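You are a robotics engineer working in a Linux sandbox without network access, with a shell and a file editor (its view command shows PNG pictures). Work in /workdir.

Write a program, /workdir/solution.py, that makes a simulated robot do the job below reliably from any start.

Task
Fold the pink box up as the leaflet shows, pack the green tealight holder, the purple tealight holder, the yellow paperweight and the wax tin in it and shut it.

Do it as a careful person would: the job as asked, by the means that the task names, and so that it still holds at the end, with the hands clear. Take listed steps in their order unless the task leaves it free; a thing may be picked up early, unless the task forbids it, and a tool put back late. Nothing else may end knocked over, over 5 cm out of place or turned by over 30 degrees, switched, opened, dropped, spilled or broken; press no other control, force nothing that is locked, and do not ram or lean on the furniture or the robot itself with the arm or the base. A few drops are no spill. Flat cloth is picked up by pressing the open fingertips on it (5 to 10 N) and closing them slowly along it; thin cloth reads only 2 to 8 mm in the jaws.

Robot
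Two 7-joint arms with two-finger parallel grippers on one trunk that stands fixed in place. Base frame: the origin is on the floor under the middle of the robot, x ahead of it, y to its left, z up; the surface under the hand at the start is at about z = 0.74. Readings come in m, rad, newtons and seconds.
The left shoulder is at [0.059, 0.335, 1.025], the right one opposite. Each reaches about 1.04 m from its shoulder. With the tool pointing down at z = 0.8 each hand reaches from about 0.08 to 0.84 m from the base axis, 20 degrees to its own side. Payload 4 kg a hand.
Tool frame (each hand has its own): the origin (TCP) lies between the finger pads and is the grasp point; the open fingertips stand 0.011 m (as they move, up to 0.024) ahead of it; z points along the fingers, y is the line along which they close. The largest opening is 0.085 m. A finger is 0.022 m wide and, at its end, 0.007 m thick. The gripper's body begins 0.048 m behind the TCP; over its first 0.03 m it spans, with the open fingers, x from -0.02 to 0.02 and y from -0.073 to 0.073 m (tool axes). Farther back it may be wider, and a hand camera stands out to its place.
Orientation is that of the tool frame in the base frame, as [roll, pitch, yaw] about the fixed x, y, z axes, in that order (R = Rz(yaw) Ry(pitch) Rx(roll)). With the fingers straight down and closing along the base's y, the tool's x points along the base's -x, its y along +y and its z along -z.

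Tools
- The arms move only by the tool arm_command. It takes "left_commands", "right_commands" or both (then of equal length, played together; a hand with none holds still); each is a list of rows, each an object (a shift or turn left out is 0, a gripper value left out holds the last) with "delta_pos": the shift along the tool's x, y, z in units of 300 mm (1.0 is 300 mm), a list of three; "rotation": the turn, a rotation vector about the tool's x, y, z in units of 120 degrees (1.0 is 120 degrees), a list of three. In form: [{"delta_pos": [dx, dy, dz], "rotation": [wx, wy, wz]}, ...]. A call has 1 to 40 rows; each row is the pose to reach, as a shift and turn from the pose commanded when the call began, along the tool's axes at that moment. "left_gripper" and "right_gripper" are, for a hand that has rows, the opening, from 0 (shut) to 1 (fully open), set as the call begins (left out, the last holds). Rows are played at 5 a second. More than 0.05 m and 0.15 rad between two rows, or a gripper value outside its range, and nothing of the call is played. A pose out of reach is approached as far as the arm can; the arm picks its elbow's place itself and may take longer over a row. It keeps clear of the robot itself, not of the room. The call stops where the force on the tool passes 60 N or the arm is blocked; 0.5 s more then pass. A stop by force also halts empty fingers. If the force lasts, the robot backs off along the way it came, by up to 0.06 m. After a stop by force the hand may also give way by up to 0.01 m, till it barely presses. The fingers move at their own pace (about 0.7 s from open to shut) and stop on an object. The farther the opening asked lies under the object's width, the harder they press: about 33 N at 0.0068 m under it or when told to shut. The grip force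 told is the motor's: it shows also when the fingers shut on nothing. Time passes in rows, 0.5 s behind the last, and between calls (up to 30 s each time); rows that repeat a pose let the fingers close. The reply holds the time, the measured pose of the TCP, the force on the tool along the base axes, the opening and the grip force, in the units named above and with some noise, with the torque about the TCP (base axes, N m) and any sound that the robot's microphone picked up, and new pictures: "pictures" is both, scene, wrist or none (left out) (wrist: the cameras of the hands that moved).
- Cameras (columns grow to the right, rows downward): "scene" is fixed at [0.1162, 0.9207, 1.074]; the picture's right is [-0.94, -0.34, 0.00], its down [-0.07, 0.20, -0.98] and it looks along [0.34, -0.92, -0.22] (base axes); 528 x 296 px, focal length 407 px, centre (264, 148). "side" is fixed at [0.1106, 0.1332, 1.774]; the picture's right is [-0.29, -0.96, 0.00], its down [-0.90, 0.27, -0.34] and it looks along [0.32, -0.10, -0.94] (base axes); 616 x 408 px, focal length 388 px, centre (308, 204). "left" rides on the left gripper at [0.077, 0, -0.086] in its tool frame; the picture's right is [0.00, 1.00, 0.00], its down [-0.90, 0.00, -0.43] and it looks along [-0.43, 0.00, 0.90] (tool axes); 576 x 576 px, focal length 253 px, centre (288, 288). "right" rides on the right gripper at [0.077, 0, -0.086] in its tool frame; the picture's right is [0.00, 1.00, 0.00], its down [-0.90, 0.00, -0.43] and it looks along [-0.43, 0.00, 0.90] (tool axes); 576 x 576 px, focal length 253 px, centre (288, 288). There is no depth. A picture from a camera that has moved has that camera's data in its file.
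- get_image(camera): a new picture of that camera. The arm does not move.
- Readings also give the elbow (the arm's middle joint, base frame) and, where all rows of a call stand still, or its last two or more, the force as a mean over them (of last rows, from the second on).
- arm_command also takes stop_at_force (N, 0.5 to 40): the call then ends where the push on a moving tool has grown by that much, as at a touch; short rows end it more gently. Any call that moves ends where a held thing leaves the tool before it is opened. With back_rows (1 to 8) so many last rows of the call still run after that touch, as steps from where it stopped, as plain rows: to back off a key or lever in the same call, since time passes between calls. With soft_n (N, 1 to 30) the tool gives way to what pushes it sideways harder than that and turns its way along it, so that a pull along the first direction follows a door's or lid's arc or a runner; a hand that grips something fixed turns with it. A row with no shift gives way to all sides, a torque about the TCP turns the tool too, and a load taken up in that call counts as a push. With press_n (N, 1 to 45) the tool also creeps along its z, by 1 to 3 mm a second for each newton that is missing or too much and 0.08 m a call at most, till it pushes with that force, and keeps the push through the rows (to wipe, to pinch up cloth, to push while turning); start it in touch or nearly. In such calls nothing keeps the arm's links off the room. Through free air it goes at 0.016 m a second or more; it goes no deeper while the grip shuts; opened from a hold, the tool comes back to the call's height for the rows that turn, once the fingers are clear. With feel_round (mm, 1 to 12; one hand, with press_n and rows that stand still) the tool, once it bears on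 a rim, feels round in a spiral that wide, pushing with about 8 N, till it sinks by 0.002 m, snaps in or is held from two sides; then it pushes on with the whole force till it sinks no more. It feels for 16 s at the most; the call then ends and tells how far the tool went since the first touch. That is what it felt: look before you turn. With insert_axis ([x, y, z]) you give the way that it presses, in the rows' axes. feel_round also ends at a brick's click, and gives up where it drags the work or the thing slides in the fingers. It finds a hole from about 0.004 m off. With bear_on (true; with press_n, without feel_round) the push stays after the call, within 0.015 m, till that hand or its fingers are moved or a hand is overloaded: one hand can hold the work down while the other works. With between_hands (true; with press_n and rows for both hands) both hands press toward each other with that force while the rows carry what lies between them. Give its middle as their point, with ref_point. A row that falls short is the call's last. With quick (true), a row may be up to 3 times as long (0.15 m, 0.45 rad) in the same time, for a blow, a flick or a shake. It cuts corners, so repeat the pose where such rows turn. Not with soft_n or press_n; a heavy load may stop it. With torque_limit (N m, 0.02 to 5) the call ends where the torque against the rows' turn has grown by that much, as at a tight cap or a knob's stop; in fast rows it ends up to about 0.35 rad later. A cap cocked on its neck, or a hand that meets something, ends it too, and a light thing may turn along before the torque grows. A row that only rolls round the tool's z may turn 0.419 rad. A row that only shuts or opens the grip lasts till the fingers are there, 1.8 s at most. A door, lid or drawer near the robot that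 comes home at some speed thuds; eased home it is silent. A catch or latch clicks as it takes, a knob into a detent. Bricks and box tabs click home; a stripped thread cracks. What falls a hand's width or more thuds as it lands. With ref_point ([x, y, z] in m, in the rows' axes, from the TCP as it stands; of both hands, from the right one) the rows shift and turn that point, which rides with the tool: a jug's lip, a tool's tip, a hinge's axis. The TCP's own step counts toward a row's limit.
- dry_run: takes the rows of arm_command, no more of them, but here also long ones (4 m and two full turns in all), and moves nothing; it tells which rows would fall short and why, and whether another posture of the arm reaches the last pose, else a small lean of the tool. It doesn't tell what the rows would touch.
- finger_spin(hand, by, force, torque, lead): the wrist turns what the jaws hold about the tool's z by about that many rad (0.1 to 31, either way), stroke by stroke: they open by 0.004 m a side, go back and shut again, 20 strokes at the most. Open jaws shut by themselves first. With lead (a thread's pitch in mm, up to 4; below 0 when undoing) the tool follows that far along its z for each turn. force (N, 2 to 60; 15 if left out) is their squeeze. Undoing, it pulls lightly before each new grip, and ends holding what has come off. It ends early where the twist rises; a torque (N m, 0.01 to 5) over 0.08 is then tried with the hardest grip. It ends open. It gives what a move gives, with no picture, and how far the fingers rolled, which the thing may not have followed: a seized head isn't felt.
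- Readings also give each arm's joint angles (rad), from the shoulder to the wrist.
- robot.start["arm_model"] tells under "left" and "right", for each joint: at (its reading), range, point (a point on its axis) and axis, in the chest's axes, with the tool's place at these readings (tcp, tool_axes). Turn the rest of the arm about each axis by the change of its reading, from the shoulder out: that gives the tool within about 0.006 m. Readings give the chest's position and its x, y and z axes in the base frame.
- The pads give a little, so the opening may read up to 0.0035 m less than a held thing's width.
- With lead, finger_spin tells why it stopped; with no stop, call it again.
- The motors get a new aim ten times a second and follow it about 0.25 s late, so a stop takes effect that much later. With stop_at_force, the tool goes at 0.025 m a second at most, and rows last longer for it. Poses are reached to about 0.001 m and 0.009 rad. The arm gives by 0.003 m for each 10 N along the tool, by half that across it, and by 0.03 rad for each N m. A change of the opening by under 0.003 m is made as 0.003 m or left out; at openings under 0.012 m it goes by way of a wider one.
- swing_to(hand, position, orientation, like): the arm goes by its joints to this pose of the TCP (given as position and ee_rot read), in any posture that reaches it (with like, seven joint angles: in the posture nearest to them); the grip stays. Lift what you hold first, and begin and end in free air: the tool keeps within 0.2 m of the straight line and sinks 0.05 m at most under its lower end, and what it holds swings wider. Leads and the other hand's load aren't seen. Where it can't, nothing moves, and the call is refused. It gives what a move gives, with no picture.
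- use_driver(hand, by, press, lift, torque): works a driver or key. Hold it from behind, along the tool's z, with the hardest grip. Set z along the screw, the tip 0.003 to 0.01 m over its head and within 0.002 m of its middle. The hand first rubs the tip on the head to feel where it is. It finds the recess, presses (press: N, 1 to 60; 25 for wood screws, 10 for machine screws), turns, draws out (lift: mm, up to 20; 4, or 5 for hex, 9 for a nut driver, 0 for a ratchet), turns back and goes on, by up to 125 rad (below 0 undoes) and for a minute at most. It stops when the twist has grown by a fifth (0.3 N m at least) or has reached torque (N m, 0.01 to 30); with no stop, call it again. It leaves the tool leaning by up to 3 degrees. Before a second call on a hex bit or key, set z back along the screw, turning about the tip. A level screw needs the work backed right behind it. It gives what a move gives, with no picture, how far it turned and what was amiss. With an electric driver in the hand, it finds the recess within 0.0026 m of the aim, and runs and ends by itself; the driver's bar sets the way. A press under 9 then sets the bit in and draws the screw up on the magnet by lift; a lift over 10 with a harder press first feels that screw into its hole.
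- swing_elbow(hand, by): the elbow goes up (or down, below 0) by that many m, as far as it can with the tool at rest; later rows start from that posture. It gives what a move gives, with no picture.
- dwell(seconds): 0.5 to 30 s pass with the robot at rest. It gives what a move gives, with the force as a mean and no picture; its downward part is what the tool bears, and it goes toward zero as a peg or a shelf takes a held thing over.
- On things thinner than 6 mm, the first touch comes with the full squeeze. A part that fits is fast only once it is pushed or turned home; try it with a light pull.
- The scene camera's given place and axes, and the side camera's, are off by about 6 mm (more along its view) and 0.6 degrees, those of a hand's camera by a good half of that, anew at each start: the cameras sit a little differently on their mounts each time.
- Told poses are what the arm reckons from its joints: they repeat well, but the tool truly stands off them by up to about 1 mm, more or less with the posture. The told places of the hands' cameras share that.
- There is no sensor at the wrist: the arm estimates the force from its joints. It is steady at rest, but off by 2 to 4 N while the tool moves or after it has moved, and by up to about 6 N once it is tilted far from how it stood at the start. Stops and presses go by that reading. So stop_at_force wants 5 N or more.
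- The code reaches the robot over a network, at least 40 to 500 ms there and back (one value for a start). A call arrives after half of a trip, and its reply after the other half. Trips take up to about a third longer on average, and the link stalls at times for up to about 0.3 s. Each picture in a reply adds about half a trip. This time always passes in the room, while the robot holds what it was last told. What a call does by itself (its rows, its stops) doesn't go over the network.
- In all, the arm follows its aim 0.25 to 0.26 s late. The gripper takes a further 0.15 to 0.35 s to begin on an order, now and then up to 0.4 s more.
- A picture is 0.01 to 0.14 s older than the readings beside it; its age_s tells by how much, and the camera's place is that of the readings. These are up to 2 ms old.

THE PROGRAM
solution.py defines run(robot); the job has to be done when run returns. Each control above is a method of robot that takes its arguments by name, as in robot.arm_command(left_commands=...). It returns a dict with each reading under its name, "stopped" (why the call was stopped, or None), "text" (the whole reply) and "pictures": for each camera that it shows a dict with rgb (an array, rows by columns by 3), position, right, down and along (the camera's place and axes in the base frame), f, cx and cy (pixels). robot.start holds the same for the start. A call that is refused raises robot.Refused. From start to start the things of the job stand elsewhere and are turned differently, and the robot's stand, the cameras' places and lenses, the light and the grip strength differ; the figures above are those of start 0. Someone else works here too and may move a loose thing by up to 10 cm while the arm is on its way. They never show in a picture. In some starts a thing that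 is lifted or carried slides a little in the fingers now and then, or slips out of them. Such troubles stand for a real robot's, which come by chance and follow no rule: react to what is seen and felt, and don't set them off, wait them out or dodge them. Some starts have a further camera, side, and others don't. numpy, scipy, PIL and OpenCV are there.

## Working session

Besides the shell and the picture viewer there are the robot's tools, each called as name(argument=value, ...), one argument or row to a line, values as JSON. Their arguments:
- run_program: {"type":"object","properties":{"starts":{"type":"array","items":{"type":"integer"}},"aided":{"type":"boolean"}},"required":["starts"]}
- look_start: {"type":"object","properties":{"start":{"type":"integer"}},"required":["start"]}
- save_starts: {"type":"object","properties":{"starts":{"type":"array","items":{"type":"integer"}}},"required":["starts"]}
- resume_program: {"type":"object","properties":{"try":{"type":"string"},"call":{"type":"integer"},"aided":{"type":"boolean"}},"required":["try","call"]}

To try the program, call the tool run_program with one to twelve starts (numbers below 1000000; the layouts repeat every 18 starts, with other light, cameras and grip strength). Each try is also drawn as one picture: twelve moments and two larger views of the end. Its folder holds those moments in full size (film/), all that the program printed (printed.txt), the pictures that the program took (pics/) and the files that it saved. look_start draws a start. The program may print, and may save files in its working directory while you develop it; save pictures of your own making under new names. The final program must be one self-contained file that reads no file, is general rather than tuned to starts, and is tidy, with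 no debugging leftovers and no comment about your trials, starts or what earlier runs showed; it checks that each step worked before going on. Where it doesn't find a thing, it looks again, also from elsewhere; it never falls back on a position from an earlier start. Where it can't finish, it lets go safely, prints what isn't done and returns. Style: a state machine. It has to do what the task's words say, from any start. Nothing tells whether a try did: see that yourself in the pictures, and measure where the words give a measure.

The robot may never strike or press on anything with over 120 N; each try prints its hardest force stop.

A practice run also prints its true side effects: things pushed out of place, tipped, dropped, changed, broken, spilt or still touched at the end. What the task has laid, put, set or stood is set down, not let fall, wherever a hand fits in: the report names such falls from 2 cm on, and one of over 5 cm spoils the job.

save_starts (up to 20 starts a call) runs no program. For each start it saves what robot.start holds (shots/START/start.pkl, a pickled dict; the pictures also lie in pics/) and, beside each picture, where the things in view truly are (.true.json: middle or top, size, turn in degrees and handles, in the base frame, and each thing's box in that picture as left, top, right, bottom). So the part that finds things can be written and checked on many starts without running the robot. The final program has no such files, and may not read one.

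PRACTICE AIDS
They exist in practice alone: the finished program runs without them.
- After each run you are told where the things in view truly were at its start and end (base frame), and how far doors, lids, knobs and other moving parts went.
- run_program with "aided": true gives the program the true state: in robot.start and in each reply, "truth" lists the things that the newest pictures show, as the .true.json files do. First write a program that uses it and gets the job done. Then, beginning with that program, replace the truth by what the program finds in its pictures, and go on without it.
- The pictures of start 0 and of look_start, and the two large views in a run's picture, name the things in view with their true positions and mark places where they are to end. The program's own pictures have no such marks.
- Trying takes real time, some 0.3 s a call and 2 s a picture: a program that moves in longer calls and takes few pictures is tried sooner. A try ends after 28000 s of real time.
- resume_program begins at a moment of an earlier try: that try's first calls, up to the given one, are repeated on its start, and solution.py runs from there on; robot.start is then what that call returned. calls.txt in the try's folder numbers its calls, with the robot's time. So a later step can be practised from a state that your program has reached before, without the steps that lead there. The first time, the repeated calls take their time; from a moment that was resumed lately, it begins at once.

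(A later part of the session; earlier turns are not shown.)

```bash
cd /workdir; cat dev/p3.py dev/p4.py
```

```text
# ---------------------------------------------------------------- the job

class Section:
    """Poses of a shut finger in the upright plane across a crease that lies on the table."""

    def __init__(self, box, hinge, outward, length, camera_inward, tilt=0.):
        self.frame = box @ pose([*hinge, 0], turn(UP, outward))
        self.length, self.camera = length, 1 if camera_inward else -1
        self.tilt = turn([1, 0, 0], tilt)

    def finger(self, out, up, lean=0.):
        """The lower edge of the finger's inner side stands this far out from the crease and this high."""
        c, s = cos_sin(lean)
        along, face = self.tilt @ [-s, 0, -c], self.tilt @ [-c, 0, s]
        edge = np.array([out, 0, up + HALF_TIP * abs(self.tilt[2, 1])])
        return self.frame @ fingertip(edge - HALF_FINGER * face, along, self.camera * face)

    def place_of(self, tool):
        """How far out and how high an upright finger stands."""
        tips = [moved(np.linalg.inv(self.frame) @ t, [0, 0, tip_ahead(0)]) for t in (tool, self.finger(0, 0))]
        return (tips[0] - tips[1])[[0, 2]]

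    def behind(self, angle):
        """The finger lies against the outer face of the panel at this angle."""
        lean = np.interp(angle, [30, 90, 130, 160], [0, 15, 15, 10])
        steep = angle >= 90 - lean
        radius = self.length - np.interp(angle, [120, 160], [10, 3]) * steep
        c, s = cos_sin(angle)
        place = np.array([radius * c + HALF_CARD * s, HALF_CARD + radius * s - HALF_CARD * c])
        return self.finger(*(place - (not steep) * 10 * np.array(cos_sin(lean))[::-1]), lean)

    def extent(self, peak):
        return [self.finger(self.length + 8, 0), self.finger(self.length + 8, 80), self.behind(peak)]


def ear_point(angle, out, high):
    """Distance from the box's middle and height of a point on a folded ear, with the side at this angle."""
    c, s = cos_sin(angle)
    return SIDE_HINGE + high * c - out * s, HALF_CARD + high * s + out * c


def lid_point(wall, lid, along, inside=0.):
    """y and z of a point on the lid, with the back wall and the lid at these angles."""
    (c, s), (c2, s2) = cos_sin(wall), cos_sin(wall + lid)
    return np.array([END_HINGE + WALL * c + along * c2 - inside * s2, HALF_CARD + WALL * s + along * s2 + inside * c2])


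def flap_point(slope, flap, along):
    """y and z of a point on the outside of the flap, with the back wall up and the lid this far open."""
    c, s = cos_sin(180 - slope + flap)
    return lid_point(90, 90 - slope, LID) + along * np.array([c, s]) + HALF_CARD * np.array([s, -c])


class Job:
    def __init__(self, robot):
        self.arms = Arms(robot)
        self.eyes = Eyes(self.arms)
        self.pressing = {}
        self.packed = {}

    # ------------------------------------------------------------ places

    def at(self, point, along=-UP, camera=-90, gap=0.):
        """A tool pose from the fingertips' place, their direction and the camera's side in the box frame."""
        return self.eyes.box @ fingertip(np.array(point, float), along, heading(camera), gap)

    def resting(self, point, along=-UP, camera=-90):
        """The pose of a shut finger whose lowest corner touches at this point."""
        tool = self.at(point, along, camera)
        return shifted(tool, tool[:3, :2] @ (np.clip(tool[2, :2] * 20, -1, 1) * (HALF_FINGER, HALF_TIP)))

    def height(self, z):
        return self.eyes.box[2, 3] + z

    def side(self, hand):
        """+1 for the hand on the box's right, -1 for the one on its left."""
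        return 1 if (self.eyes.box[1, 0] > 0) == (hand == 'left') else -1

    def outward(self, hand):
        return 90 - 90 * self.side(hand)

    def panel(self, hand, name):
        return ('right ' if self.side(hand) > 0 else 'left ') + name

    # ------------------------------------------------------------ small moves

    def approach(self, hand, goal, gap=0., height=90):
        """Goes over the pose that goal() gives, looks at the box from there and corrects the place."""
        for _ in range(3):
            tool = goal()
            hover = raised(tool, max(self.height(height) + tip_ahead(gap) - tool[2, 3], 0))
            self.arms.travel(hand, hover, self.height(height), gap)
            self.eyes.track(hand)
            if np.linalg.norm(goal()[:3, 3] - tool[:3, 3]) < 12:
                self.arms.move({hand: shifted(hover, goal()[:3, 3] - tool[:3, 3])})
                return
        raise Trouble('the box does not stay where it is')

    def bear(self, hand, tool, force, brace=None):
        """Presses down at this pose, and a little toward a side if braced. Checks that something is there."""
        self.arms.move({hand: raised(tool, 6)})
        self.pressing[hand] = tool
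        aside = 0 * UP if brace is None else 8 * self.eyes.box[:3, :3] @ heading(brace)
        path = [self.arms.pushing(hand, tool, push) for push in (0 * UP, -.7 * force * UP, aside - force * UP)]
        self.arms.move({hand: path}, step=5, rest=1)
        sunk = tool[2, 3] - self.arms.pose(hand)[2, 3]
        if not -4 < sunk < 3 + force / 15:
            raise Trouble('the %s hand finds no hold at the expected height' % hand)

    def hold(self, hand, point, along, camera, force=40, brace=None):
        self.approach(hand, lambda: self.resting(point, along, camera))
        self.bear(hand, self.resting(point, along, camera), force, brace)

    def let_go(self, *hands):
        """Eases off without dragging the box."""
        paths = {hand: [self.arms.pose(hand), raised(self.arms.pose(hand), 6)]
                 for hand in hands if self.pressing.pop(hand, None) is not None}
        if paths:
            self.arms.move(paths, step=8)

    def retreat(self, *hands, height=110):
        """Takes the hands up and out to their own sides."""
        self.let_go(*hands)
        self.arms.lift(*hands, to=self.height(height))
        x, y = self.eyes.box[:2, 3]
        places = {hand: [np.clip(x, 380, 480), y + (250 if hand == 'left' else -250), self.height(height + 40)]
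                  for hand in hands}
        self.arms.move({hand: self.arms.straight(hand, self.arms.at_ease(hand, places[hand])) for hand in hands})

    def stands(self, hand, name, low, high):
        """Looks at a crease and checks its angle."""
        angle = self.eyes.measure(hand, name, (low + high) / 2)
        if not low <= angle <= high:
            raise Trouble('the %s stands at %.0f degrees' % (name, angle))

    def crimp(self, hand, section, top, forces=(17, 21, 25)):
        """Lifts a flat panel: the finger pushes hard on its edge and takes that along the arc."""
        arms, length = self.arms, section.length

        def arc(angle, force):
            c, s = cos_sin(angle)
            push = np.interp(angle, [54, 75], [force, force / 2]) * section.frame[:3, :3] @ [-c, 0, -s]
            return arms.pushing(hand, section.finger(length * c, length * s - 1.5), push)

        for force in forces:
            arms.move({hand: [section.finger(length + 7, 60), section.finger(length + 7, 5)]})
            arms.move({hand: section.finger(length + 7, -4)}, step=4, rest=1)
            floor = section.place_of(arms.pose(hand))[1]
            arms.move({hand: [section.finger(out, floor - 1) for out in (length + 7, length - 5)]}, step=4, rest=1)
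            edge = section.place_of(arms.pose(hand))[0] - length
            if abs(floor) > 3.2 or abs(edge) > 4.5:
                raise Trouble('the finger does not find the edge of the card')
            section.frame = shifted(section.frame, section.frame[:3, :3] @ [edge, 0, floor])
            arms.move({hand: arc(0, force)}, step=4)
            arms.move({hand: [arc(angle, force) for angle in [*np.arange(1.5, 24, 1.5), *np.arange(24, 40, 2.5)]]})
            if np.linalg.norm(arms.push(hand)) > 4:
                arms.move({hand: [arc(angle, force) for angle in np.arange(42, top + 1, 3)]
                           + [arc(top - 12, force * .6), arc(top * .6, 0)]})
                arms.move({hand: section.finger(*(length + 6) * np.array(cos_sin(top * .5)))})
                return
        raise Trouble('the finger slips off the edge of the card')

    def fold_panel(self, hand, section, name, peak):
        """Lifts a flat panel, goes under it and bends it far over, so that it springs back to where it should."""
        length = section.length
        if self.eyes.creases[name] < 12:
            self.crimp(hand, section, 54)
        path = [section.finger(length + 6, 25), section.finger(length + 4, 5)]
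        self.arms.move({hand: path + [section.behind(angle) for angle in np.arange(20, peak + 1, 5)]}, rest=1)
        self.eyes.creases[name] = rest = .57 * peak - 9
        path = [section.behind(angle) for angle in np.arange(peak - 10, rest - 3, -10)]
        self.arms.move({hand: path + [section.finger(length, 55), section.finger(length + 7, 90)]})

    # ------------------------------------------------------------ states

    def survey(self):
        self.eyes.survey()
        self.retreat(*HANDS)

    def fold_side(self, hand):
        side, name = self.side(hand), self.panel(hand, 'side')
        spot, along = (-side * 46, -35, CARD), slant(-side * 15)

        def section(inward):
            return Section(self.eyes.box, (side * SIDE_HINGE, 30), self.outward(hand), WALL, inward)

        def plan(inward, camera):
            return {hand: section(inward).extent(140), other(hand): [self.resting(spot, along, camera)]}

        inward, camera = self.arms.choose(plan, (True, False), (-90, self.outward(other(hand)), 90))
        self.hold(other(hand), spot, along, camera, brace=self.outward(hand))
        self.approach(hand, lambda: section(inward).finger(WALL + 7, 0))
        self.fold_panel(hand, section(inward), name, 140)
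        self.stands(hand, name, 55, 85)
        self.retreat(*HANDS)

    def ear_path(self, hand, end, camera):
        """Poses of the open hand whose outer finger sweeps an ear in, and where it then pinches ear and side."""
        side = self.side(hand)
        hinge, inward, outward = np.array([[side * SIDE_HINGE, end * EAR_HINGE], [-side, 0], [0, end]])
        corners = np.array([(0, 11), (0, -11), (7.5, 11), (7.5, -11), (13.5, 7.5), (13.5, -7.5)]) @ [inward, outward]
        path = []
        for angle in (-25, *range(-10, 131, 10)):
            c, s = cos_sin(angle)
            along, behind = c * outward + s * inward, s * outward - c * inward
            touching = np.average(corners, axis=0, weights=np.exp(-corners @ behind / 2))
            finger = hinge + (42 - touching @ along) * along + (HALF_CARD - min(corners @ behind)) * behind
            path.append(finger - inward * (np.interp(angle, [0, 130], [10, 3]) + 25))
        path.append(hinge + 6.5 * inward - 27 * outward)
        return [self.at((*place, 27), -UP, camera, 50) for place in path]

    def fold_ears(self, hand):
        arms, side = self.arms, self.side(hand)
        spot, along = (-side * 46, -10, CARD), slant(-side * 15)

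        def plan(camera, holder_camera):
            return {hand: [tool for end in (-1, 1) for tool in self.ear_path(hand, end, camera)[::3]],
                    other(hand): [self.resting(spot, along, holder_camera)]}

        camera, holder_camera = arms.choose(plan, (-90, 90), (-90, self.outward(other(hand)), 90))
        self.hold(other(hand), spot, along, holder_camera, 30)
        for end, name in ((-1, self.panel(hand, 'front ear')), (1, self.panel(hand, 'back ear'))):
            if self.eyes.creases[name] > 75:
                continue
            self.approach(hand, lambda: self.ear_path(hand, end, camera)[0], gap=50)
            path = self.ear_path(hand, end, camera)
            arms.move({hand: path}, rest=1)
            arms.grip(hand, 16)
            arms.grip(hand, 50)
            arms.move({hand: path[-2:8:-1] + [raised(path[9], 70)]})
            self.stands(hand, name, 75, 105)
        self.retreat(*HANDS)

    def front_section(self, hand, tilt):
        side = self.side(hand)
        return Section(self.eyes.box, (side * 1.5 * tilt, -124), -90, 50, False, -side * tilt)

    def hook_path(self, hand):
        """The shut finger goes under the inner wall, lifts the front wall with it and rolls it over."""
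        places = [(-192, 3), (-177, 3), (-171, 22), (-156, 45), (-126, 66), (-96, 74), (-73, 72), (-59, 66),
                  (-45, 58), (-31, 53), (-27, 47), (-29, 38), (-33, 30)]
        return [self.at((self.side(hand) * 32, y, z), slant(self.side(hand) * 12)) for y, z in places]

    def stand_path(self, hand):
        """The open hand draws its own side upright by the back ear and ends on top of both back ears."""
        places = [ear_point(angle, 41.9, 44.6) for angle in range(70, 91, 5)]
        return [self.at((self.side(hand) * (x - 44.7), 69.5, z), slant(0, 6), 90, WIDEST) for x, z in places]

    def pincher(self, hand, y, gap, rock=0.):
        along = turn([1, 0, 0], rock) @ slant(self.side(hand) * 12)
        return self.at((self.side(hand) * 55, y, 10), along, self.outward(hand), gap)

    def lock_front(self):
        arms, spot, along = self.arms, (0, 31, CARD), slant(0, 8)

        def plan(hand, tilt):
            return {hand: self.front_section(hand, tilt).extent(75) + self.hook_path(hand)[:4],
                    other(hand): [self.resting(spot, along, 90)]}

        hand, tilt = arms.choose(plan, HANDS, (0, 10, 20))
        helper, side = other(hand), self.side(hand)
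        self.hold(helper, spot, along, 90, brace=-90)
        self.approach(hand, lambda: self.front_section(hand, tilt).finger(57, 0))
        if self.eyes.creases['wall top'] + self.eyes.creases['inner wall'] < 12:
            self.crimp(hand, self.front_section(hand, tilt), 75, (9.5, 11, 12))
            arms.lift(hand, to=self.height(90))
            self.stands(hand, 'wall top', 12, 45)

        places = [ear_point(angle, 39.6, 47.4) for angle in range(70, 91, 5)]
        path = [self.at((side * x, -69.5, z)) for x, z in places]
        arms.move({hand: [raised(path[0], 25), raised(path[0], 4)]})
        arms.move({hand: path + [raised(path[-1], -5)]}, step=8)
        self.let_go(helper)
        path = self.stand_path(helper)
        arms.lift(helper, to=self.height(100))
        arms.move({helper: [raised(path[0], 25), raised(path[0], 4)]}, gap=WIDEST)
        arms.move({helper: path + [raised(path[-1], -11)]}, step=8)
        self.pressing[helper] = path[-1]
        self.eyes.creases.update({'left side': 91, 'right side': 91})
        arms.lift(hand, to=self.height(85))
        self.approach(hand, lambda: self.hook_path(hand)[0])
        path = self.hook_path(hand)
        arms.move({hand: raised(path[0], 5)})
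        arms.move({hand: path}, step=8)
        self.eyes.creases.update({'front wall': 90, 'wall top': 90, 'inner wall': 40})
        self.seat_tabs(helper)
        self.retreat(*HANDS)

    def seat_tabs(self, hand):
        """Pinches the double wall and rocks it till the tabs have slid over the floor into their slots."""
        arms, side = self.arms, self.side(hand)
        self.let_go(hand)
        arms.lift(hand, to=self.height(105))
        start, goal = self.at((side * 110, 60, 110), -UP, 90, 62), raised(self.pincher(hand, -52, 62), 80)
        arms.move({hand: start}, gap=62)
        arms.move({hand: arms.straight(hand, self.at((side * 130, 30, 110), -UP, self.outward(hand), 62))})
        arms.move({hand: goal})
        arms.move({hand: self.pincher(hand, -52, 62)}, step=20)
        for y, gap in ((-54, 44), (-59, 30), (-64, 18)):
            arms.move({hand: self.pincher(hand, y, gap)}, gap=gap, step=4, rest=2)
        presser = other(hand)
        top = self.resting((-side * 36, -67, WALL + CARD), slant(-side * 12))
        arms.move({presser: [raised(arms.aim[presser], 40), raised(top, 15)]}, step=15)
        for _ in range(3):
            arms.move({hand: self.pincher(hand, -66, 15)}, gap=0, rest=4)
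            for rock in (6, 11, -5):
                if arms.gap(hand) > 12:
                    arms.move({hand: self.pincher(hand, -66, 15, rock)}, rest=1)
            if arms.gap(hand) < 12:
                arms.move({hand: self.pincher(hand, -67, 15)}, gap=13, rest=3)
                self.bear(presser, top, 26)
                if arms.clicks:
                    self.eyes.creases.update({'wall top': 90, 'inner wall': 90})
                    arms.move({hand: self.pincher(hand, -65, 40)}, gap=40, rest=3)
                    arms.lift(hand, to=self.height(90))
                    return
                self.let_go(presser)
            arms.move({hand: self.pincher(hand, -65, 25)}, gap=25, rest=3)
        arms.move({hand: self.pincher(hand, -52, 62)}, gap=62, rest=3)
        raise Trouble('the tabs do not click into their slots')

    def draw_nearer(self):
        """Pulls the box along its own length, over ground that the blank covered, till the lid is in reach."""
        arms = self.arms
        wings = [arms.spare_reach(hand, self.at((self.side(hand) * 142, 205, 0))) for hand in HANDS]
        flap = max(arms.spare_reach(hand, self.at((self.side(hand) * 20, 313, 0))) for hand in HANDS)
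        way = min(20 - 1.15 * min(*wings, flap), 100)
        if way < 15 or self.eyes.box[0, 1] < 0:
            return
        hand, camera = arms.choose(lambda h, c: {h: [self.at((0, y, 32), -UP, c) for y in (-40, -52 - way)]},
                                   HANDS, (90, -90))
        self.approach(hand, lambda: self.at((0, -40, 32), -UP, camera))
        arms.move({hand: self.at((0, -40, 32), -UP, camera)})
        arms.move({hand: [self.at((0, y, 32), -UP, camera) for y in (-52 - way, -44 - way)]}, step=8)
        self.eyes.box = shifted(self.eyes.box, -way * self.eyes.box[:3, 1])
        arms.lift(hand, to=self.height(110))
        self.eyes.track(hand)
        self.retreat(hand)

    def fold_wing(self, hand):
        side, name = self.side(hand), self.panel(hand, 'wing')
        things = moved(np.linalg.inv(self.eyes.box), self.eyes.places())
        y = max((205, 215, 195, 225, 185), key=lambda y: min(60, *np.hypot(*(things[:, :2] - (side * 141, y)).T)))
        spot, along = (-side * 38, y - 50, CARD), slant(-side * 10, -12)

        def section(inward):
            return Section(self.eyes.box, (side * LID_HALF, y), self.outward(hand), WING, inward)

        def plan(inward, camera):
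            return {hand: section(inward).extent(175), other(hand): [self.resting(spot, along, camera)]}

        inward, camera = self.arms.choose(plan, (True, False), (self.outward(other(hand)), -90, 90))
        self.hold(other(hand), spot, along, camera, brace=self.outward(hand))
        self.approach(hand, lambda: section(inward).finger(WING + 7, 0))
        self.fold_panel(hand, section(inward), name, 175)
        self.stands(hand, name, 84, 110)
        self.retreat(*HANDS)

    def fold_flap(self):
        def section(hand, tilt):
            side = self.side(hand)
            return Section(self.eyes.box, (side * 10, END_HINGE + WALL + LID), 90, FLAP, True, side * tilt)

        def stance(hand, camera):
            side = -self.side(hand)
            return (side * 22, 138, CARD), slant(side * 15, -15), 90 + side * camera

        def plan(tilt, camera, hand):
            return {hand: section(hand, tilt).extent(115), other(hand): [self.resting(*stance(hand, camera))]}

        tilt, camera, hand = self.arms.choose(plan, (0, 10, 20), (-90, -135, -180), HANDS)
        self.hold(other(hand), *stance(hand, camera), brace=90)
        self.approach(hand, lambda: section(hand, tilt).finger(FLAP + 7, 0))
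        self.fold_panel(hand, section(hand, tilt), 'flap', 115)
        self.stands(hand, 'flap', 42, 70)
        self.retreat(*HANDS)

    def raise_back(self):
        """Takes the lid by its flap and draws it up taut, so that the back wall's own crease gives."""
        arms = self.arms

        def stance(hand, camera):
            side = -self.side(hand)
            return (side * 50, -20, CARD), slant(side * 25), 90 + side * camera

        def pinching(hand, camera, angle, lean):
            c, s = cos_sin(lean)
            y, z = lid_point(angle, 0, LID + .7) + 14 * np.array([-s, c])
            return self.at((self.side(hand) * 30, y, z), slant(0, -lean), camera, CARD)

        def plan(hand, camera, holder_camera):
            return {hand: [pinching(hand, camera, angle, 5 + angle / 3) for angle in (0, 45, 90)],
                    other(hand): [self.resting(*stance(hand, holder_camera))]}

        hand, camera, holder_camera = arms.choose(plan, HANDS, (0, 180), (-90, 90))
        self.hold(other(hand), *stance(hand, holder_camera))

        def astride(y):
            return self.at((self.side(hand) * 30, y, 16), slant(0, -5), camera, 50)

        self.approach(hand, lambda: astride(268), gap=50)
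        arms.move({hand: astride(268)})
        arms.move({hand: astride(250)}, step=10)
        arms.move({hand: pinching(hand, camera, 0, 5)}, gap=0, step=2, rest=3)
        if not 1 < arms.gap(hand) < 6:
            raise Trouble('the flap is not between the fingers')
        up = [pinching(hand, camera, angle, 5 + angle / 3) for angle in range(0, 91, 3)]
        down = [pinching(hand, camera, angle, np.interp(angle, [48, 90], [15, 35])) for angle in range(87, 47, -3)]
        arms.move({hand: up + down})
        arms.grip(hand, 34)
        arms.move({hand: shifted(down[-1], -70 * down[-1][:3, 2])})
        self.stands(hand, 'back wall', 25, 55)
        self.retreat(*HANDS)

    def pack(self, name):
        arms, eyes, thing = self.arms, self.eyes, THINGS[name]
        hand, tool = self.reach_for(name)
        arms.move({hand: tool}, step=25)
        arms.move({hand: tool}, gap=thing.width - 8, rest=5)
        if abs(arms.gap(hand) - thing.width) > 5:
            arms.grip(hand, thing.width + 20)
            raise Trouble('the %s is not between the fingers' % name)

        def slot(z, camera):
            return self.at((*thing.slot, z), -UP, camera, thing.width)

        def carry(path):
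            if arms.move({hand: path}, step=25, carrying=True) or arms.gap(hand) < thing.width - 5:
                raise Trouble('the %s slipped out of the fingers' % name)

        camera, = arms.choose(lambda c: {hand: [slot(GRIP, c), slot(75, c)]}, (-90, 90))
        x, y, _ = moved(np.linalg.inv(eyes.box), tool[:3, 3])
        carry([raised(tool, 36)])
        beside = self.at((np.sign(x) * 165, np.clip(y, -100, 0), GRIP + 36), -UP, camera, thing.width)
        if abs(x) < 140:
            beside[:2, 3] = tool[:2, 3]
        carry([pose(beside[:3, 3], tool[:3, :3])])
        carry(arms.straight(hand, beside))
        carry([raised(beside, 28), slot(GRIP + 64, camera)])
        eyes.track(hand)
        carry([slot(GRIP + 64, camera), slot(CARD + GRIP + 12, camera)])
        arms.move({hand: slot(CARD + GRIP - 3, camera)}, step=3, rest=1)
        arms.move({hand: arms.pose(hand)})
        arms.grip(hand, thing.width + 5)
        arms.lift(hand, to=self.height(100))
        self.check_packed(hand, name)
        self.retreat(hand)

    def reach_for(self, name):
        """Brings the nearer hand over a thing, open and turned to fit. Returns the hand and the pose to grip at."""
        arms, eyes, thing = self.arms, self.eyes, THINGS[name]
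        for _ in range(4):
            place, flats = eyes.things[name]
            hand = 'left' if place[1] > eyes.box[1, 3] else 'right'

            def grasp(azimuth):
                point = np.array([*eyes.things[name][0][:2], self.height(GRIP)])
                return fingertip(point, -UP, heading(azimuth), thing.width)

            def merit(azimuth):
                tool = grasp(azimuth)
                room = min(clearance(tool, eyes.card_points()), eyes.finger_room(name, azimuth + 90))
                return min(arms.margin({hand: [tool]}), room) - abs(wrap(azimuth - bearing(arms.aim[hand][:, 0]))) / 60

            azimuth = max(np.arange(0, 360, 15) if flats is None else flats + 90 + np.arange(0, 360, 60), key=merit)
            tool = grasp(azimuth)
            arms.travel(hand, raised(tool, 60), self.height(75), thing.width + 20)
            eyes.find(hand, name)
            found, flats = eyes.things[name]
            askew = 0 if flats is None else (flats + 120 - azimuth) % 60 - 30
            if np.linalg.norm(found[:2] - place[:2]) < 6 and abs(askew) < 8:
                arms.move({hand: raised(grasp(azimuth + askew), 30)})
                return hand, grasp(azimuth + askew)
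        raise Trouble('the %s does not stay where it is' % name)

    def check_packed(self, hand, name):
        self.eyes.find(hand, name)
        x, y, _ = moved(np.linalg.inv(self.eyes.box), self.eyes.things[name][0])
        if abs(x) > 52 or not -33 < y < 38:
            raise Trouble('the %s does not lie in the box' % name)

    def shut_lid(self):
        arms, eyes = self.arms, self.eyes

        def stance(hand, camera):
            side = -self.side(hand)
            return (side * 58, -68, WALL + CARD), slant(side * 28, -22), 90 + side * camera

        def finger(hand, y, z):
            return self.at((self.side(hand) * 5, y, z), slant(self.side(hand) * 15))

        def plan(hand, camera):
            return {hand: [finger(hand, *lid_point(90, lid, LID)) for lid in (-50, 0, 50)],
                    other(hand): [self.resting(*stance(hand, camera))]}

        hand, camera = arms.choose(plan, HANDS, (-180, -155, -135))
        helper, side = other(hand), self.side(hand)
        self.hold(helper, *stance(hand, camera), 26)

        def pulling(place):
            return finger(hand, place[0] + HALF_FINGER, place[1])

        def pushing(place):
            return finger(hand, place[0] - HALF_FINGER, place[1])

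        def behind(angle, off=0.):
            return pulling(lid_point(angle, 0, LID, -HALF_CARD) + (off, -16))

        start = eyes.creases['back wall'] + eyes.creases['lid'] * .73
        self.approach(hand, lambda: behind(start, 22), height=lid_point(start, 0, LID)[1] + 70)
        arms.move({hand: behind(start, 22)})
        arms.move({hand: [behind(angle) for angle in np.arange(start - 5, 90, 2.5)]}, step=10)
        flap, corner = eyes.creases['flap'] + 8, lid_point(90, 42, LID)
        path = [pulling(lid_point(90, lid, 120, -HALF_CARD)) for lid in range(6, 43, 6)]
        arms.move({hand: path + [pulling(corner + (0, 2))]})
        arms.move({hand: [pushing(corner + (0, HALF_CARD)), pushing(flap_point(48, flap, 22))]}, step=8)
        self.fence(helper)
        path = [flap_point(slope, flap, 22) for slope in (43, 37, 31, 25)]
        path += [flap_point(25, angle, 22) for angle in np.linspace(flap + 7, 104, 5)]
        path += [flap_point(slope, 104 - max(16 - slope, 0) / 2, 22) for slope in (22, 19, 16, 14, 12)]
        arms.move({hand: [pushing(place) for place in path]})
        z = lid_point(90, 78, LID)[1]
        arms.move({hand: [finger(hand, *place) for place in ((-83, 58), (-83, z + 15), (-48, z + 15))]}, step=10)
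        arms.move({hand: [finger(hand, -48, z), finger(hand, -48, WALL + CARD - 1)]}, step=6, rest=1)
        eyes.creases.update({'back wall': 90, 'lid': 90, 'flap': 90})
        arms.move({hand: raised(arms.aim[hand], 60), helper: shifted(arms.aim[helper], 16 * eyes.box[:3, 1])})
        self.retreat(*HANDS)

    def fence(self, hand):
        """Takes the holding hand round the box and stands its open fingers behind the back wall."""
        arms, side = self.arms, self.side(hand)

        def fingers(x, y, z):
            return self.at((side * x, y, z), slant(0, 6), 90, 70)

        self.let_go(hand)
        tool = raised(arms.aim[hand], 12)
        arms.move({hand: [tool, shifted(tool, side * 40 * self.eyes.box[:3, 0])]})
        arms.move({hand: arms.straight(hand, arms.at_ease(hand, fingers(220, -20, 85)[:3, 3]))}, gap=70)
        arms.move({hand: arms.straight(hand, fingers(220, 40, 85)) + [fingers(180, 140, 85), fingers(0, 150, 70)]})
        arms.move({hand: fingers(0, 110, 42)})
        arms.move({hand: fingers(0, 83, 42)}, step=8)

    def inspect(self):
        self.eyes.inspect()


STATES = [
    ('find the box and the things', Job.survey),
    ('fold up one side', lambda job: job.fold_side('left')),
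    ('fold up the other side', lambda job: job.fold_side('right')),
    ('fold in two ears', lambda job: job.fold_ears('right')),
    ('fold in the other two ears', lambda job: job.fold_ears('left')),
    ('roll the front wall over the ears', Job.lock_front),
    ('bring the lid within reach', Job.draw_nearer),
    ('fold one wing', lambda job: job.fold_wing('left')),
    ('fold the other wing', lambda job: job.fold_wing('right')),
    ('fold the flap', Job.fold_flap),
    ('raise the back wall', Job.raise_back),
    *[('pack the ' + name, lambda job, name=name: job.pack(name)) for name in THINGS],
    ('shut the lid', Job.shut_lid),
    ('see that the box is shut', Job.inspect),
]


def run(robot):
    job, state, failures = Job(robot), 0, 0
    while state < len(STATES):
        title, action = STATES[state]
        try:
            action(job)
            state, failures = state + 1, 0
        except (Trouble, robot.Refused) as trouble:
            print('%s: %s' % (title, trouble))
            failures += 1
            job.retreat(*HANDS)
            if failures == 3:
                print('not done: ' + ', '.join(title for title, _ in STATES[state:]))
                return
```

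```bash
cd /workdir; cat dev/aid.py dev/mk.sh dev/lg.sh dev/loc.py; cat dev/steps.py | head -150
```

```text
# ======== development only
import json, time
np.set_printoptions(suppress=True)
SHORT={'left side':'Ls','right side':'Rs','left front ear':'LF','right front ear':'RF','left back ear':'LB','right back ear':'RB','front wall':'fw','wall top':'top','inner wall':'in','back wall':'bw','lid':'lid','flap':'flap','left wing':'Lw','right wing':'Rw'}
class Spy:
    def __init__(s,robot,model=None):
        s.r=robot; s.Refused=getattr(robot,'Refused',RuntimeError); s.start=dict(robot.start); s.T={}; s.n=0; s.job=None; s.seen={}
        if 'left_position' not in s.start: s.start={**robot.dwell(seconds=.5),**s.start}
        if 'arm_model' not in s.start: s.start['arm_model']=model
        s.note(s.start)
    def note(s,rep):
        t=rep.get('truth',[]); t=t['things'] if isinstance(t,dict) else t
        s.T.update({x['name']:x for x in t}); s.seen={x['name']:x for x in t}
    def angles(s): return {n[9:].replace('lid ',''):t['now'] for n,t in s.T.items() if 'now' in t}
    def state(s):
        A=s.angles(); b=s.T.get('pink box',{})
        return ' '.join('%s=%.0f'%(v,A[k]) for k,v in SHORT.items() if abs(A.get(k,0))>.9)+' %s %s %s'%(b.get('centre'),b.get('yaw'),b.get('tilt'))
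    def get_image(s,camera):
        rep=s.r.get_image(camera=camera); s.n+=1; s.note(rep)
        s.log('#%d pic %s %s'%(s.n,camera,s.state()))
        if rep['pictures']:
            with open('looks.jsonl','a') as f: f.write(json.dumps({'n':s.n,'cam':camera,'truth':s.T,'tools':{h:s.job.arms.pose(h).tolist() for h in HANDS},'gaps':{h:s.job.arms.gap(h) for h in HANDS},'box':s.job.eyes.box.tolist(),'creases':s.job.eyes.creases})+'\n')
        return rep
    def log(s,t):
        with open(vars(s.r).get('logname','log.txt'),'a') as f: f.write(t+'\n')
    def dwell(s,**k): s.n+=1; return s.r.dwell(**k)
    def arm_command(s,**k):
        import inspect
        rep=s.r.arm_command(**k); s.n+=1; s.note(rep); B=np.linalg.inv(s.job.eyes.box)
        who='<'.join('%s:%d'%(f.function,f.lineno) for f in inspect.stack(0)[2:5])
        out='#%d t=%.0f %s'%(s.n,rep['t'],who)
        for h in HANDS:
            if h+'_commands' in k:
                T=pose(np.array(rep[h+'_position'])*1000,Rotation.from_euler('xyz',rep[h+'_ee_rot']).as_matrix()); g=rep[h+'_opening']*1000
                out+=' | %s%d %s F%s g%.1f q7 %.0f'%(h[0],len(k[h+'_commands']),np.round(moved(B@T,[0,0,tip_ahead(g)]),1),np.round(B[:3,:3]@rep[h+'_force']).astype(int),g,np.degrees(rep[h+'_joint angles'][6]))
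        s.log(out+'\n      '+s.state())
        for l in rep['text'].split('\n'):
            if l and not l.startswith(('t:','left_','right_','chest','left joints','right joints')):
                s.log('   ! '+l)
                if 'held thing' not in l: print('  !#%d'%s.n,who,l[:150])
        return rep
class TruthEyes:
    def __init__(s,arms):
        s.arms=arms; s.spy=arms.robot; s.creases={n:0. for n in PANELS}; s.things={}; s.box=np.eye(4); s.update()
    def update(s):
        T=s.spy.T
        if 'pink box' not in T: return
        b=T['pink box']; s.box=pose([b['centre'][0]*1000,b['centre'][1]*1000,740],turn(UP,b['yaw']))
        s.creases.update(s.spy.angles())
        for n in THINGS:
            if n in T: s.things[n]=(np.array(T[n]['centre'])*1000,T[n]['yaw']+30 if 'yellow' in n else None)
    def survey(s): s.track('left'); s.track('right')
    def track(s,hand): s.spy.get_image(camera=hand); s.update()
    def measure(s,hand,name,guess):
        s.track(hand); return s.creases[name]
    def find(s,hand,name): s.track(hand)
    def places(s): return np.array([p for p,_ in s.things.values()])
    def finger_room(s,name,az): return 30
    def card_points(s):
        F=panel_frames(s.creases)
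        return np.vstack([moved(s.box@F[n],[(*(np.array(a)*(1-t)+np.array(b)*t),1.5) for a,b in zip(p[1],p[1][1:]+p[1][:1]) for t in np.arange(0,1,.2)]) for n,p in PANELS.items()])
    def inspect(s): s.track('left'); s.track('right')
def dev_run(robot,first=0,last=99,model=None,truth=True,tries=2):
    global Eyes
    if truth: Eyes=TruthEyes
    spy=Spy(robot,model); job=Job(spy); spy.job=job
    if first:
        job.arms.clicks=int(first>5)
        job.eyes.survey()
    for k,(title,action) in enumerate(STATES):
        if not first<=k<=last: continue
        for attempt in range(tries):
            try:
                action(job); print(k,'#%d t=%.0f'%(spy.n,job.arms.now['t']),spy.state() if k in (4,5,10,16) else '',robot.report() if 'logname' in vars(robot) else ''); break
            except Trouble as t:
                print(k,title,'#%d'%spy.n,'TROUBLE',t,spy.state(),robot.report() if 'logname' in vars(robot) else ''); job.retreat(*HANDS)
        else: return job
    print([(n[:3],np.round(moved(np.linalg.inv(job.eyes.box),np.array(spy.T[n]['centre'])*1000)).tolist(),spy.T[n]['tilt']) for n in THINGS if n in spy.T])
    return job
#!/bin/bash
# usage: mk.sh 'python body of run' [start for arm_model]
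cd /workdir
{ cat dev/p1.py dev/p2a.py; [ -f dev/p2b.py ] && cat dev/p2b.py; cat dev/p3.py dev/aid.py
python3 -c "
import pickle; print('MODEL=',pickle.load(open('shots/${2:-7}/start.pkl','rb'))['arm_model'])"
echo "def run(robot):"; echo "$1" | sed 's/^/    /'; } > solution.py
python3 -m py_compile solution.py
#!/bin/bash
# lg.sh run from count [sed-extra]
grep -A$(( $3 * 2 + 6 )) "^#$2 " /workdir/runs/$1*/log.txt | grep -v ' pic \|^   !' | sed 's/<[a-z_<>]*:[0-9]*//g;s/t=[0-9]* //;s/  */ /g;s/ q7 -*[0-9]*//g' | sed "${4:-s/^//}" | paste - - | head -$3 | cut -c1-200
import sys,os,pickle,time; sys.path.insert(0,'dev')
import sim
from sim import *
from lay import LAY
SRC=''.join(open('dev/%s.py'%f).read() for f in ('p1','p2a','p3','aid')); open('dev/_all.py','w').write(SRC)
P={}; exec(compile(SRC,'dev/_all.py','exec'),P)
P['Arms'].compliance=lambda s,h: np.eye(3)*.53
def fk(M,q):
    R=np.eye(3);t=np.zeros(3);Pt=[];A=[]
    for p,a,d in zip(M['P'],M['A'],q-M['q0']):
        Pt.append(R@p+t);A.append(R@a);r=cv2.Rodrigues(a*d)[0];t=R@(p-r@p)+t;R=R@r
    return R@M['tcp']+t,R@np.array(M['tool_axes']).T,np.array(Pt),np.array(A)
class Loc(Sim):
    Refused=RuntimeError
    def __init__(s,start,stage=0,**kw):
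        T=LAY[start]; S=pickle.load(open('shots/%d/start.pkl'%start,'rb')); s.S=S; s.names4=list(P['THINGS']); s.logname='dev/loc%d.log'%start; open(s.logname,'w')
        items=[(*T[n]['centre'][:2],T[n]['size'][0]/2,T[n]['size'][2],T[n]['yaw'] if 'yellow' in n else None) for n in s.names4]
        s.M={h:dict(S['arm_model'][h]) for h in HANDS}; s.Q={}; s.chest=np.array(S['chest position']); s.worst={}; s.clicked=stage>5
        for h,M in s.M.items(): M['P']=np.array(M['point']); M['A']=np.array(M['axis']); M['A']/=np.linalg.norm(M['A'],axis=1)[:,None]; M['q0']=np.array(M['at']); s.Q[h]=M['q0'].copy()
        pk={};q0={}
        if stage>4: pk={n:(133 if 'side' in n else 162) for n,*_ in PAN[:6]}
        if stage>5: pk.update({'front wall':91,'wall top':98,'inner wall':108}); q0={n:90 for n in ('left side','right side','left front ear','right front ear','front wall','wall top','inner wall')}
        if stage>9: pk.update({'lid flap':110,'left lid wing':170,'right lid wing':170})
        if stage>10: pk.update({'back wall':78})
        Sim.__init__(s,items=[(x+3,y,*r) for x,y,*r in items],peaks=pk,q0=q0,**{**dict(My=1.05,mu_t=.5,mu_cc=.7,mu_p=.7,mu_f=.6),**kw})
        d,m=s.d,s.m; b=T['pink box']; y=np.radians(b['yaw']); d.qpos[:7]=[*b['centre'][:2],.7415,np.cos(y/2),0,0,np.sin(y/2)]
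        if stage>5 and abs(b['yaw'])<104 or stage>5 and b['yaw']<0: d.qpos[:2]-=min(.1,max(0,b['centre'][0]-.39))*np.array([-np.sin(y),np.cos(y)])
        if stage>14: items=[(*(d.qpos[:2]+np.array([[np.cos(y),-np.sin(y)],[np.sin(y),np.cos(y)]])@P['THINGS'][n].slot/1000),0,i[3]+.006) for n,i in zip(s.names4,items)]
        for k in range(4): a=m.jnt_qposadr[m.body('it%d'%k).jntadr[0]]; d.qpos[a:a+7]=[*items[k][:2],.7402+items[k][3]/2,1,0,0,0]
        for h in HANDS:
            a=m.joint(h).qposadr[0]; R=Rot.from_euler('xyz',S[h+'_ee_rot']); p=np.array(S[h+'_position']); d.qpos[a:a+7]=[*p,*R.as_quat(scalar_first=True)]; s.cmd[h]=(p,R); s.aim(h,p,R)
        d.qvel[:]=0; s.steps(100); s.start={**s.reply(),'arm_model':S['arm_model'],'chest position':S['chest position'],'chest axes':S['chest axes']}; s.worst={}
    def ik(s,h,p,R):
        M=s.M[h]; q=s.Q[h]; lo,hi=np.array(M['range']).T
        for _ in range(8):
            t,Rr,Pt,A=fk(M,q); e=np.r_[p-s.chest-t,.2*cv2.Rodrigues(R@Rr.T)[0].ravel()]
            if np.linalg.norm(e)<3e-4: break
            J=np.vstack([np.cross(A,t-Pt).T,.2*A.T]); q=np.clip(q+J.T@np.linalg.solve(J@J.T+1e-4*np.eye(6),e),lo,hi)
        s.Q[h]=q; s.bad('ik',-np.linalg.norm(e)*1000); s.bad('q7',175-abs(np.degrees(q[6])))
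    def bad(s,k,v):
        if v<s.worst.get(k,(1e9,))[0]: s.worst[k]=(round(float(v)),round(s.d.time))
    def report(s):
        w,s.worst=s.worst,{}; f,s.maxf=s.maxf,0
        return ' '.join('%s=%d@%d'%(k,*v) for k,v in w.items() if v[0]<{'ik':-1,'q7':15,'gap':12}[k])+(' F%.0f'%f if f>45 else '')
    def arm_command(s,**kw):
        T={}
        for h in HANDS:
            p,R=s.cmd[h]; T[h]=[(p+R.apply(np.array(r['delta_pos'])*.3),(R*Rot.from_rotvec(np.array(r['rotation'])*np.radians(120))).as_matrix()) for r in kw.get(h+'_commands',[])]
            last=(p,R.as_matrix())
            for t in T[h]:
                assert np.linalg.norm(t[0]-last[0])<.05 and Rot.from_matrix(t[1]@last[1].T).magnitude()<.15; last=t; s.ik(h,*t)
            T[h]=T[h] or [last]*40
        for a,b in zip(T['left'],T['right']):
            B=P['HAND_BALLS']; s.bad('gap',P['clearance'](P['pose'](a[0]*1000,a[1]),P['moved'](P['pose'](b[0]*1000,b[1]),B[:,:3]),B[:,3]))
        return Sim.arm_command(s,**kw)
    def reply(s,stop=None):
        r=Sim.reply(s,stop); d=s.d
        if s.locked() and not s.clicked: s.clicked=True; d.eq_active[-3:]=True; r['text']+='\nheard: click, click'
        for h in HANDS: r[h+'_joint angles']=s.Q[h].tolist(); r[h+'_elbow']=fk(s.M[h],s.Q[h])[2][3]+s.chest
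        for k,n in enumerate(s.names4):
            b=d.body('it%d'%k); M=b.xmat.reshape(3,3); r['truth'].append({'name':n,'centre':np.round(b.xpos,4).tolist(),'yaw':LAY[s.st][n]['yaw']+np.degrees(np.arctan2(M[1,0],M[0,0])),'tilt':round(float(np.degrees(np.arccos(min(1,M[2,2])))))})
        return r
if __name__=='__main__':
    first,last=int(sys.argv[1]),int(sys.argv[2])
    for st in map(int,sys.argv[3:]):
        print('=== start',st); Loc.st=st; s=Loc(st,first); t=time.time(); job=P['dev_run'](s,first,last,tries=1); print('%.0f s'%(time.time()-t),flush=True)
        pickle.dump((s.film,job.eyes.box),open('dev/film%d.pkl'%st,'wb'))
def hold(g,B,h,x,y,l,laz,cam,depth=9):
    H=lambda z: tipT(B,[x,y,z],lean(l,laz),az(cam))
    g.go(**{h:H(80),'g'+h[0]:0}); z=touch(g,B,h,H,12,-5)
    g.go(**{h:H(z-depth)}); return H
def side(g,B,sg,peak=140):
    w,h=('left','right') if sg<0 else ('right','left')
    a=180 if sg<0 else 0
    S=Sec(B,(sg*86.6,30),a)
    g.go(**{w:S.edge(55,0,0)+np.pad([[0],[0],[0.08]],((0,1),(3,0))),'g'+w[0]:0})
    z0=touch(g,B,w,lambda z:S.edge(54,z),8,-5); S.o[2]=z0; g.go(**{w:S.edge(54,2)})
    hold(g,B,h,-sg*40,-35,15,180-a,-90,10)
    def arc(t): d=8-t/20; c,s=cs(t); return S.edge((49-d)*c,-0.8+(49-0.7*d)*s)
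    g.go(**{w:[S.edge(54,-0.5),arc(0)]},step=0.004)
    g.go(**{w:[arc(t) for t in list(np.arange(1.5,15,1.5))+list(np.arange(15,56,2.5))]}); 
    def under(t,d=10):
        l=np.interp(t,[30,90,130,160],[0,15,15,10]); u,z=corner(t,49); c,s=cs(l)
        if t<90-l: return S.edge(u-d*s,z-d*c,l)
        u,z=corner(t,np.interp(t,[120,160],[49-d,46])); return S.edge(u,z,l)
    P=[arc(45),S.edge(44,28),S.edge(53,20),S.edge(52,8)]+[under(t) for t in np.arange(20,peak+1,5)]
    g.go(**{w:P},hold=1); st(g,B,'flat'); live(g)
    g.go(**{w:[under(t) for t in np.arange(peak-10,69,-10)]+[S.edge(30,70)]}); ang(g,'rest')
def ear(g,B,sg,fb,wd=16):
    w='left' if sg<0 else 'right'; op=0.05
    hinge=v3(sg*86.6,fb*68.2,0); i=v3(-sg,0,0); o=v3(0,fb,0)
    T=lambda c,z,opn=op: tipT(B,[c[0],c[1],z],lean(0,0),az(-90),opn)
    def at(phi,rho=42):
        c,s=cs(phi); d=c*o+s*i; m=-c*i+s*o
        pts=[(a*i+b*o) for a,b in ((0,11),(0,-11),(7.5,11),(7.5,-11),(13.5,7.5),(13.5,-7.5))]
        k=min(pts,key=lambda p:p@m+1e-3*(p@d))
        soft=np.array([np.exp(-(p@m)/2) for p in pts]); kk=sum(p*x for p,x in zip(pts,soft))/soft.sum()
        f=hinge+(rho-kk@d)*d+(1.5-k@m)*m-i*np.interp(phi,[0,130],[10,3])
        return f-i*op*500
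    g.go(**{w:T(at(-25),85),'g'+w[0]:op/0.085})
    c=hinge+i*(wd/2-1.5)-o*(38-11)
    g.go(**{w:[T(at(-25),27)]+[T(at(p),27) for p in range(-10,131,10)]+[T(c,27)]},hold=1); live(g)
    g.go(**{w:T(c,27),'g'+w[0]:wd/85},hold=3); live(g)
    g.go(**{w:T(c,27),'g'+w[0]:op/0.085},hold=2)
    g.go(**{w:[T(at(p),27) for p in range(130,69,-15)]+[T(at(70),85)]}); live(g,'rest')
def up(g,*hs,dz=0.09):
    P={}
    for h in hs: P[h]=g.cmd[h].copy(); P[h][2,3]+=dz
    g.go(**P)


def crimp(g,B,w,S,L,top,d0=8):
    g.go(**{w:S.edge(L+7,80),'g'+w[0]:0})
    def arc(t): d=d0-t/20; c,s=cs(t); return S.edge((L-d)*c,-0.8+(L-0.7*d)*s)
    g.go(**{w:[S.edge(L+7,8),S.edge(L+7,-0.3)]}); g.go(**{w:arc(0)},step=0.004); st(g,B,'edge')
    g.go(**{w:[arc(t) for t in list(np.arange(1.5,15,1.5))+list(np.arange(15,36,2.5))]}); st(g,B); live(g)
    g.go(**{w:[arc(t) for t in list(np.arange(37.5,top+1,2.5))]}); st(g,B); live(g)
    c,s=cs(top-25)
    g.go(**{w:[arc(top-10),arc(top-20),S.edge((L+6)*c,(L+3)*s),S.edge(L+6,L+10),S.edge(L+10,90)]}); live(g,'rel')
def earpt(th,rho,hgt):
    c,s=cs(th); return 86.6+hgt*c-rho*s,1.5+hgt*s+rho*c
def pull(g,B,w,sg,press=5,v=False):
    T=lambda x,z: tipT(B,[sg*x,-69.5,z],lean(0,0),az(-90))
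    x,z=earpt(70,39.6,47.4)
    g.go(**{w:T(x,z+30),'g'+w[0]:0})
    g.go(**{w:[T(x,z+4)]+[T(*earpt(t,39.6,47.4)) for t in range(70,91,5)]+[T(47,48.9-press)]},step=0.008); v and (st(g,B,'pull'),live(g))
def stand2(g,B,h,sg,cam=90,l=6,v=False,press=8):
    T=lambda x,z: tipT(B,[sg*(x-44.7),69.5,z],lean(l,90),az(cam),0.0853)
    x,z=earpt(70,41.9,44.6)
    g.go(**{h:T(x,z+30),'g'+h[0]:1})
    g.go(**{h:[T(x,z+4)]+[T(*earpt(t,41.9,44.6)) for t in range(70,91,5)]+[T(44.7,46.1-press)]},step=0.008); v and (st(g,B,'stand'),live(g))
def hook(g,B,w,x=-32,l=12,v=False):
    T=lambda y,z,l=l: tipT(B,[x,y,z],lean(l,180),az(-90))
    P=[(-171,22),(-156,45),(-126,66),(-96,74),(-73,72),(-59,66),(-45,58),(-31,53),(-27,47),(-29,38),(-33,30)]
    g.go(**{w:T(-192,80),'g'+w[0]:0}); g.go(**{w:[T(-192,3),T(-177,3)]},step=0.01)
    g.go(**{w:[T(*p) for p in P]},step=0.008); v and (st(g,B,'hook'),live(g))
def seat(g,B,h,x=55,l=12,z=11,v=False):
    T=lambda y,z,op: tipT(B,[x,y,z],lean(l,0),az(0),op/1000); G='g'+h[0]
    up(g,h,dz=0.06); v and live(g,'let go')
    g.go(**{h:tipT(B,[70,50,110],lean(l,0),az(0),0.06),G:62/85}); g.go(**{h:T(-52,90,62)}); g.go(**{h:T(-52,z,62)},step=0.02); v and (st(g,B,'down'),live(g))
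    for y,op in ((-54,44),(-59,30),(-64,18),(-67,8),(-68,0)):
        g.go(**{h:T(y,z,max(op,9)),G:op/85},step=0.004,hold=2); v and (print(op,round(g.last[h+'_opening']*1000,1),g.last[h+'_finger_force'],F(g,B,h),snd(g),end=''),live(g))
    return T

def lidpt(bw,lh,a,d=0):
    c,s=cs(bw); C,S=cs(bw+lh); return 71.6+49.2*c+a*C-d*S,1.5+49.2*s+a*S+d*C
def press(g,B,h,x,y,z=3,l=0,laz=90,cam=-90,depth=14):
    H=lambda k:tipT(B,[x,y,z+k],lean(l,laz),az(cam)); g.go(**{h:H(110-z),'g'+h[0]:0}); g.go(**{h:H(3)}); g.go(**{h:H(-depth)},step=.004,hold=1)

def fold(g,B,w,S,L,peak,v=False,d0=8,probe=False):
    g.go(**{w:S.edge(L+7,80),'g'+w[0]:0})
    def arc(t): d=d0-t/20; c,s=cs(t); return S.edge((L-d)*c,-0.8+(L-0.7*d)*s)
    g.go(**{w:[S.edge(L+7,8),S.edge(L+7,-0.3)]}); g.go(**{w:arc(0)},step=0.004); v and st(g,B,'edge')
    g.go(**{w:[arc(t) for t in list(np.arange(1.5,15,1.5))+list(np.arange(15,61,2.5))]}); v and live(g)
    def under(t,d=10):
        l=np.interp(t,[30,90,130,160],[0,15,15,10]); u,z=corner(t,L); c,s=cs(l)
        if t<90-l: return S.edge(u-d*s,z-d*c,l)
        u,z=corner(t,np.interp(t,[120,160],[L-d,L-3])); return S.edge(u,z,l)
    P=[arc(45),S.edge(L-5,L*.57),S.edge(L+4,L*.4),S.edge(L+3,6)]+[under(t) for t in np.arange(20,peak+1,5)]
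    g.go(**{w:P},hold=1); v and (st(g,B,'flat'),live(g))
    g.go(**{w:[under(t) for t in np.arange(peak-10,.57*peak-12,-10)]+[S.edge(30,70)]}); v and live(g,'rest')

def swing(g,B,w,b0=0,th=55,v=False,x=-15,l=15,top=92):
    sg=-1 if w=='left' else 1; out=90-90*sg
    front=lambda y,z:tipT(B,[-sg*x,y+11,z],lean(l,out),az(-90))
    def rear(b):
        y,z=lidpt(b,0,132.8,-1.5); return front(y,z-16)
    y,z=lidpt(b0,0,132.8); y+=20
    g.go(**{w:front(y,z+70),'g'+w[0]:0}); g.go(**{w:[front(y,z-16),rear(b0)]},step=.01)
    g.go(**{w:[rear(t) for t in np.arange(b0,top+1,2.5)]}); v and live(g,'swung')
    return front,rear
def hoist(g,B,w,v=False,x=-15,back=False,l0=15,l1=40,e=14,cam=0):
    sg=-1 if w=='left' else 1; G='g'+w[0]
    def T(y,z,l,op): return tipT(B,[-sg*x,y,z],lean(l,-90),az(cam),op/1000)
    def held(b,l=None):
        l=np.interp(b,[0,90],[5,l1]) if l is None else l; y,z=lidpt(b,0,133.5); c,s=cs(l); return T(y-e*s,z+e*c,l,3)
    g.go(**{w:T(268,90,0,50),G:50/85}); g.go(**{w:[T(268,e+2,0,50),T(250,e+2,0,50)]},step=.01); g.go(**{w:held(0),G:0},step=.002,hold=3)
    v and (print(round(g.last[w+'_opening']*1000,1),F(g,B,w),end=''),live(g,'pinched'))
    g.go(**{w:[held(b) for b in range(0,46,3)]}); v and (st(g,B),live(g))
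    g.go(**{w:[held(b) for b in range(48,91,3)]}); v and (st(g,B),live(g))
    if back:
        g.go(**{w:[held(b) for b in range(87,-1,-3)]+[held(0,l0+5)]}); v and (st(g,B),live(g,'back'))
    else:
        g.go(**{w:[held(b,np.interp(b,[48,90],[15,l1])) for b in range(87,47,-3)]}); p=g.cmd[w]; g.go(**{w:p,G:.4},hold=3)
        g.go(**{w:p@pose([0,0,-.06],np.eye(3))}); v and live(g,'rest')
def lean2(fwd,side):
    z=v3(-np.tan(np.radians(side)),np.tan(np.radians(fwd)),-1); return z/np.linalg.norm(z)
def hold_front(g,B,h,depth=9):
    sg=1 if h=='right' else -1; H=lambda z:tipT(B,[sg*55,-59,z+4],lean2(20,sg*15),az(-90))
    g.go(**{h:H(110),'g'+h[0]:0}); g.go(**{h:H(54)}); g.go(**{h:H(50-depth)},step=.004,hold=1)
def close(g,B,w,h,b0=15,th=60,v=False,x=-5,l=15,e=22,peak=104,a1=40):
    sg=-1 if w=='left' else 1; out=90-90*sg
    def T(y,z): return tipT(B,[-sg*x,y,z],lean(l,out),az(-90))
    back=lambda y,z:T(y-11,z)
    front,rear=swing(g,B,w,b0,th,v,x,l,90)
    on=lambda al:front(*lidpt(90,90-al,120,-1.5))
    def fl(al,t,e=e):
        y,z=lidpt(90,90-al,132.8); c,s=cs(180-al+t); return back(y+e*c+1.5*s,z+e*s-1.5*c)
    y,z=lidpt(90,90-a1,132.8)
    g.go(**{w:[on(a) for a in range(85,a1-1,-5)]+[front(y,z+2)]}); v and live(g,'over')
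    g.go(**{w:[back(y,z+1.5),fl(a1,th+8)]},step=.008); v and live(g,'on flap')
    H=lambda x,y,z,f=0:tipT(B,[-sg*x,y,z],lean2(f,-sg*15),az(-90),.07)
    p=g.cmd[h].copy(); p[2,3]+=.02
    g.go(**{h:[p,H(190,-90,85,10)]}); g.go(**{h:[H(190,120,85),H(0,140,60,-5),H(0,110,24,-5),H(0,84,24)],'g'+h[0]:70/85}); v and live(g,'fence')
    g.go(**{w:[fl(a,th+8) for a in range(a1,24,-5)]}); v and live(g,'25')
    g.go(**{w:[fl(25,t) for t in np.linspace(th+15,peak,5)]}); v and (st(g,B),live(g,'pushed'))
    g.go(**{w:[fl(a,peak-(max(0,16-a))*.5) for a in (22,19,16,14,12)]}); v and (st(g,B),live(g,'in'))
    y,z=lidpt(90,78,132.8)
    g.go(**{w:[back(-72,58),back(-72,z+15),T(-48,z+15)]},step=.01); v and live(g,'off')
    g.go(**{w:[T(-48,z),T(-48,51)]},step=.006,hold=1); v and (st(g,B),live(g,'pressed'))
    up(g,w); g.go(**{h:[H(0,100,24),H(0,100,120)]}); v and live(g,'end')
```

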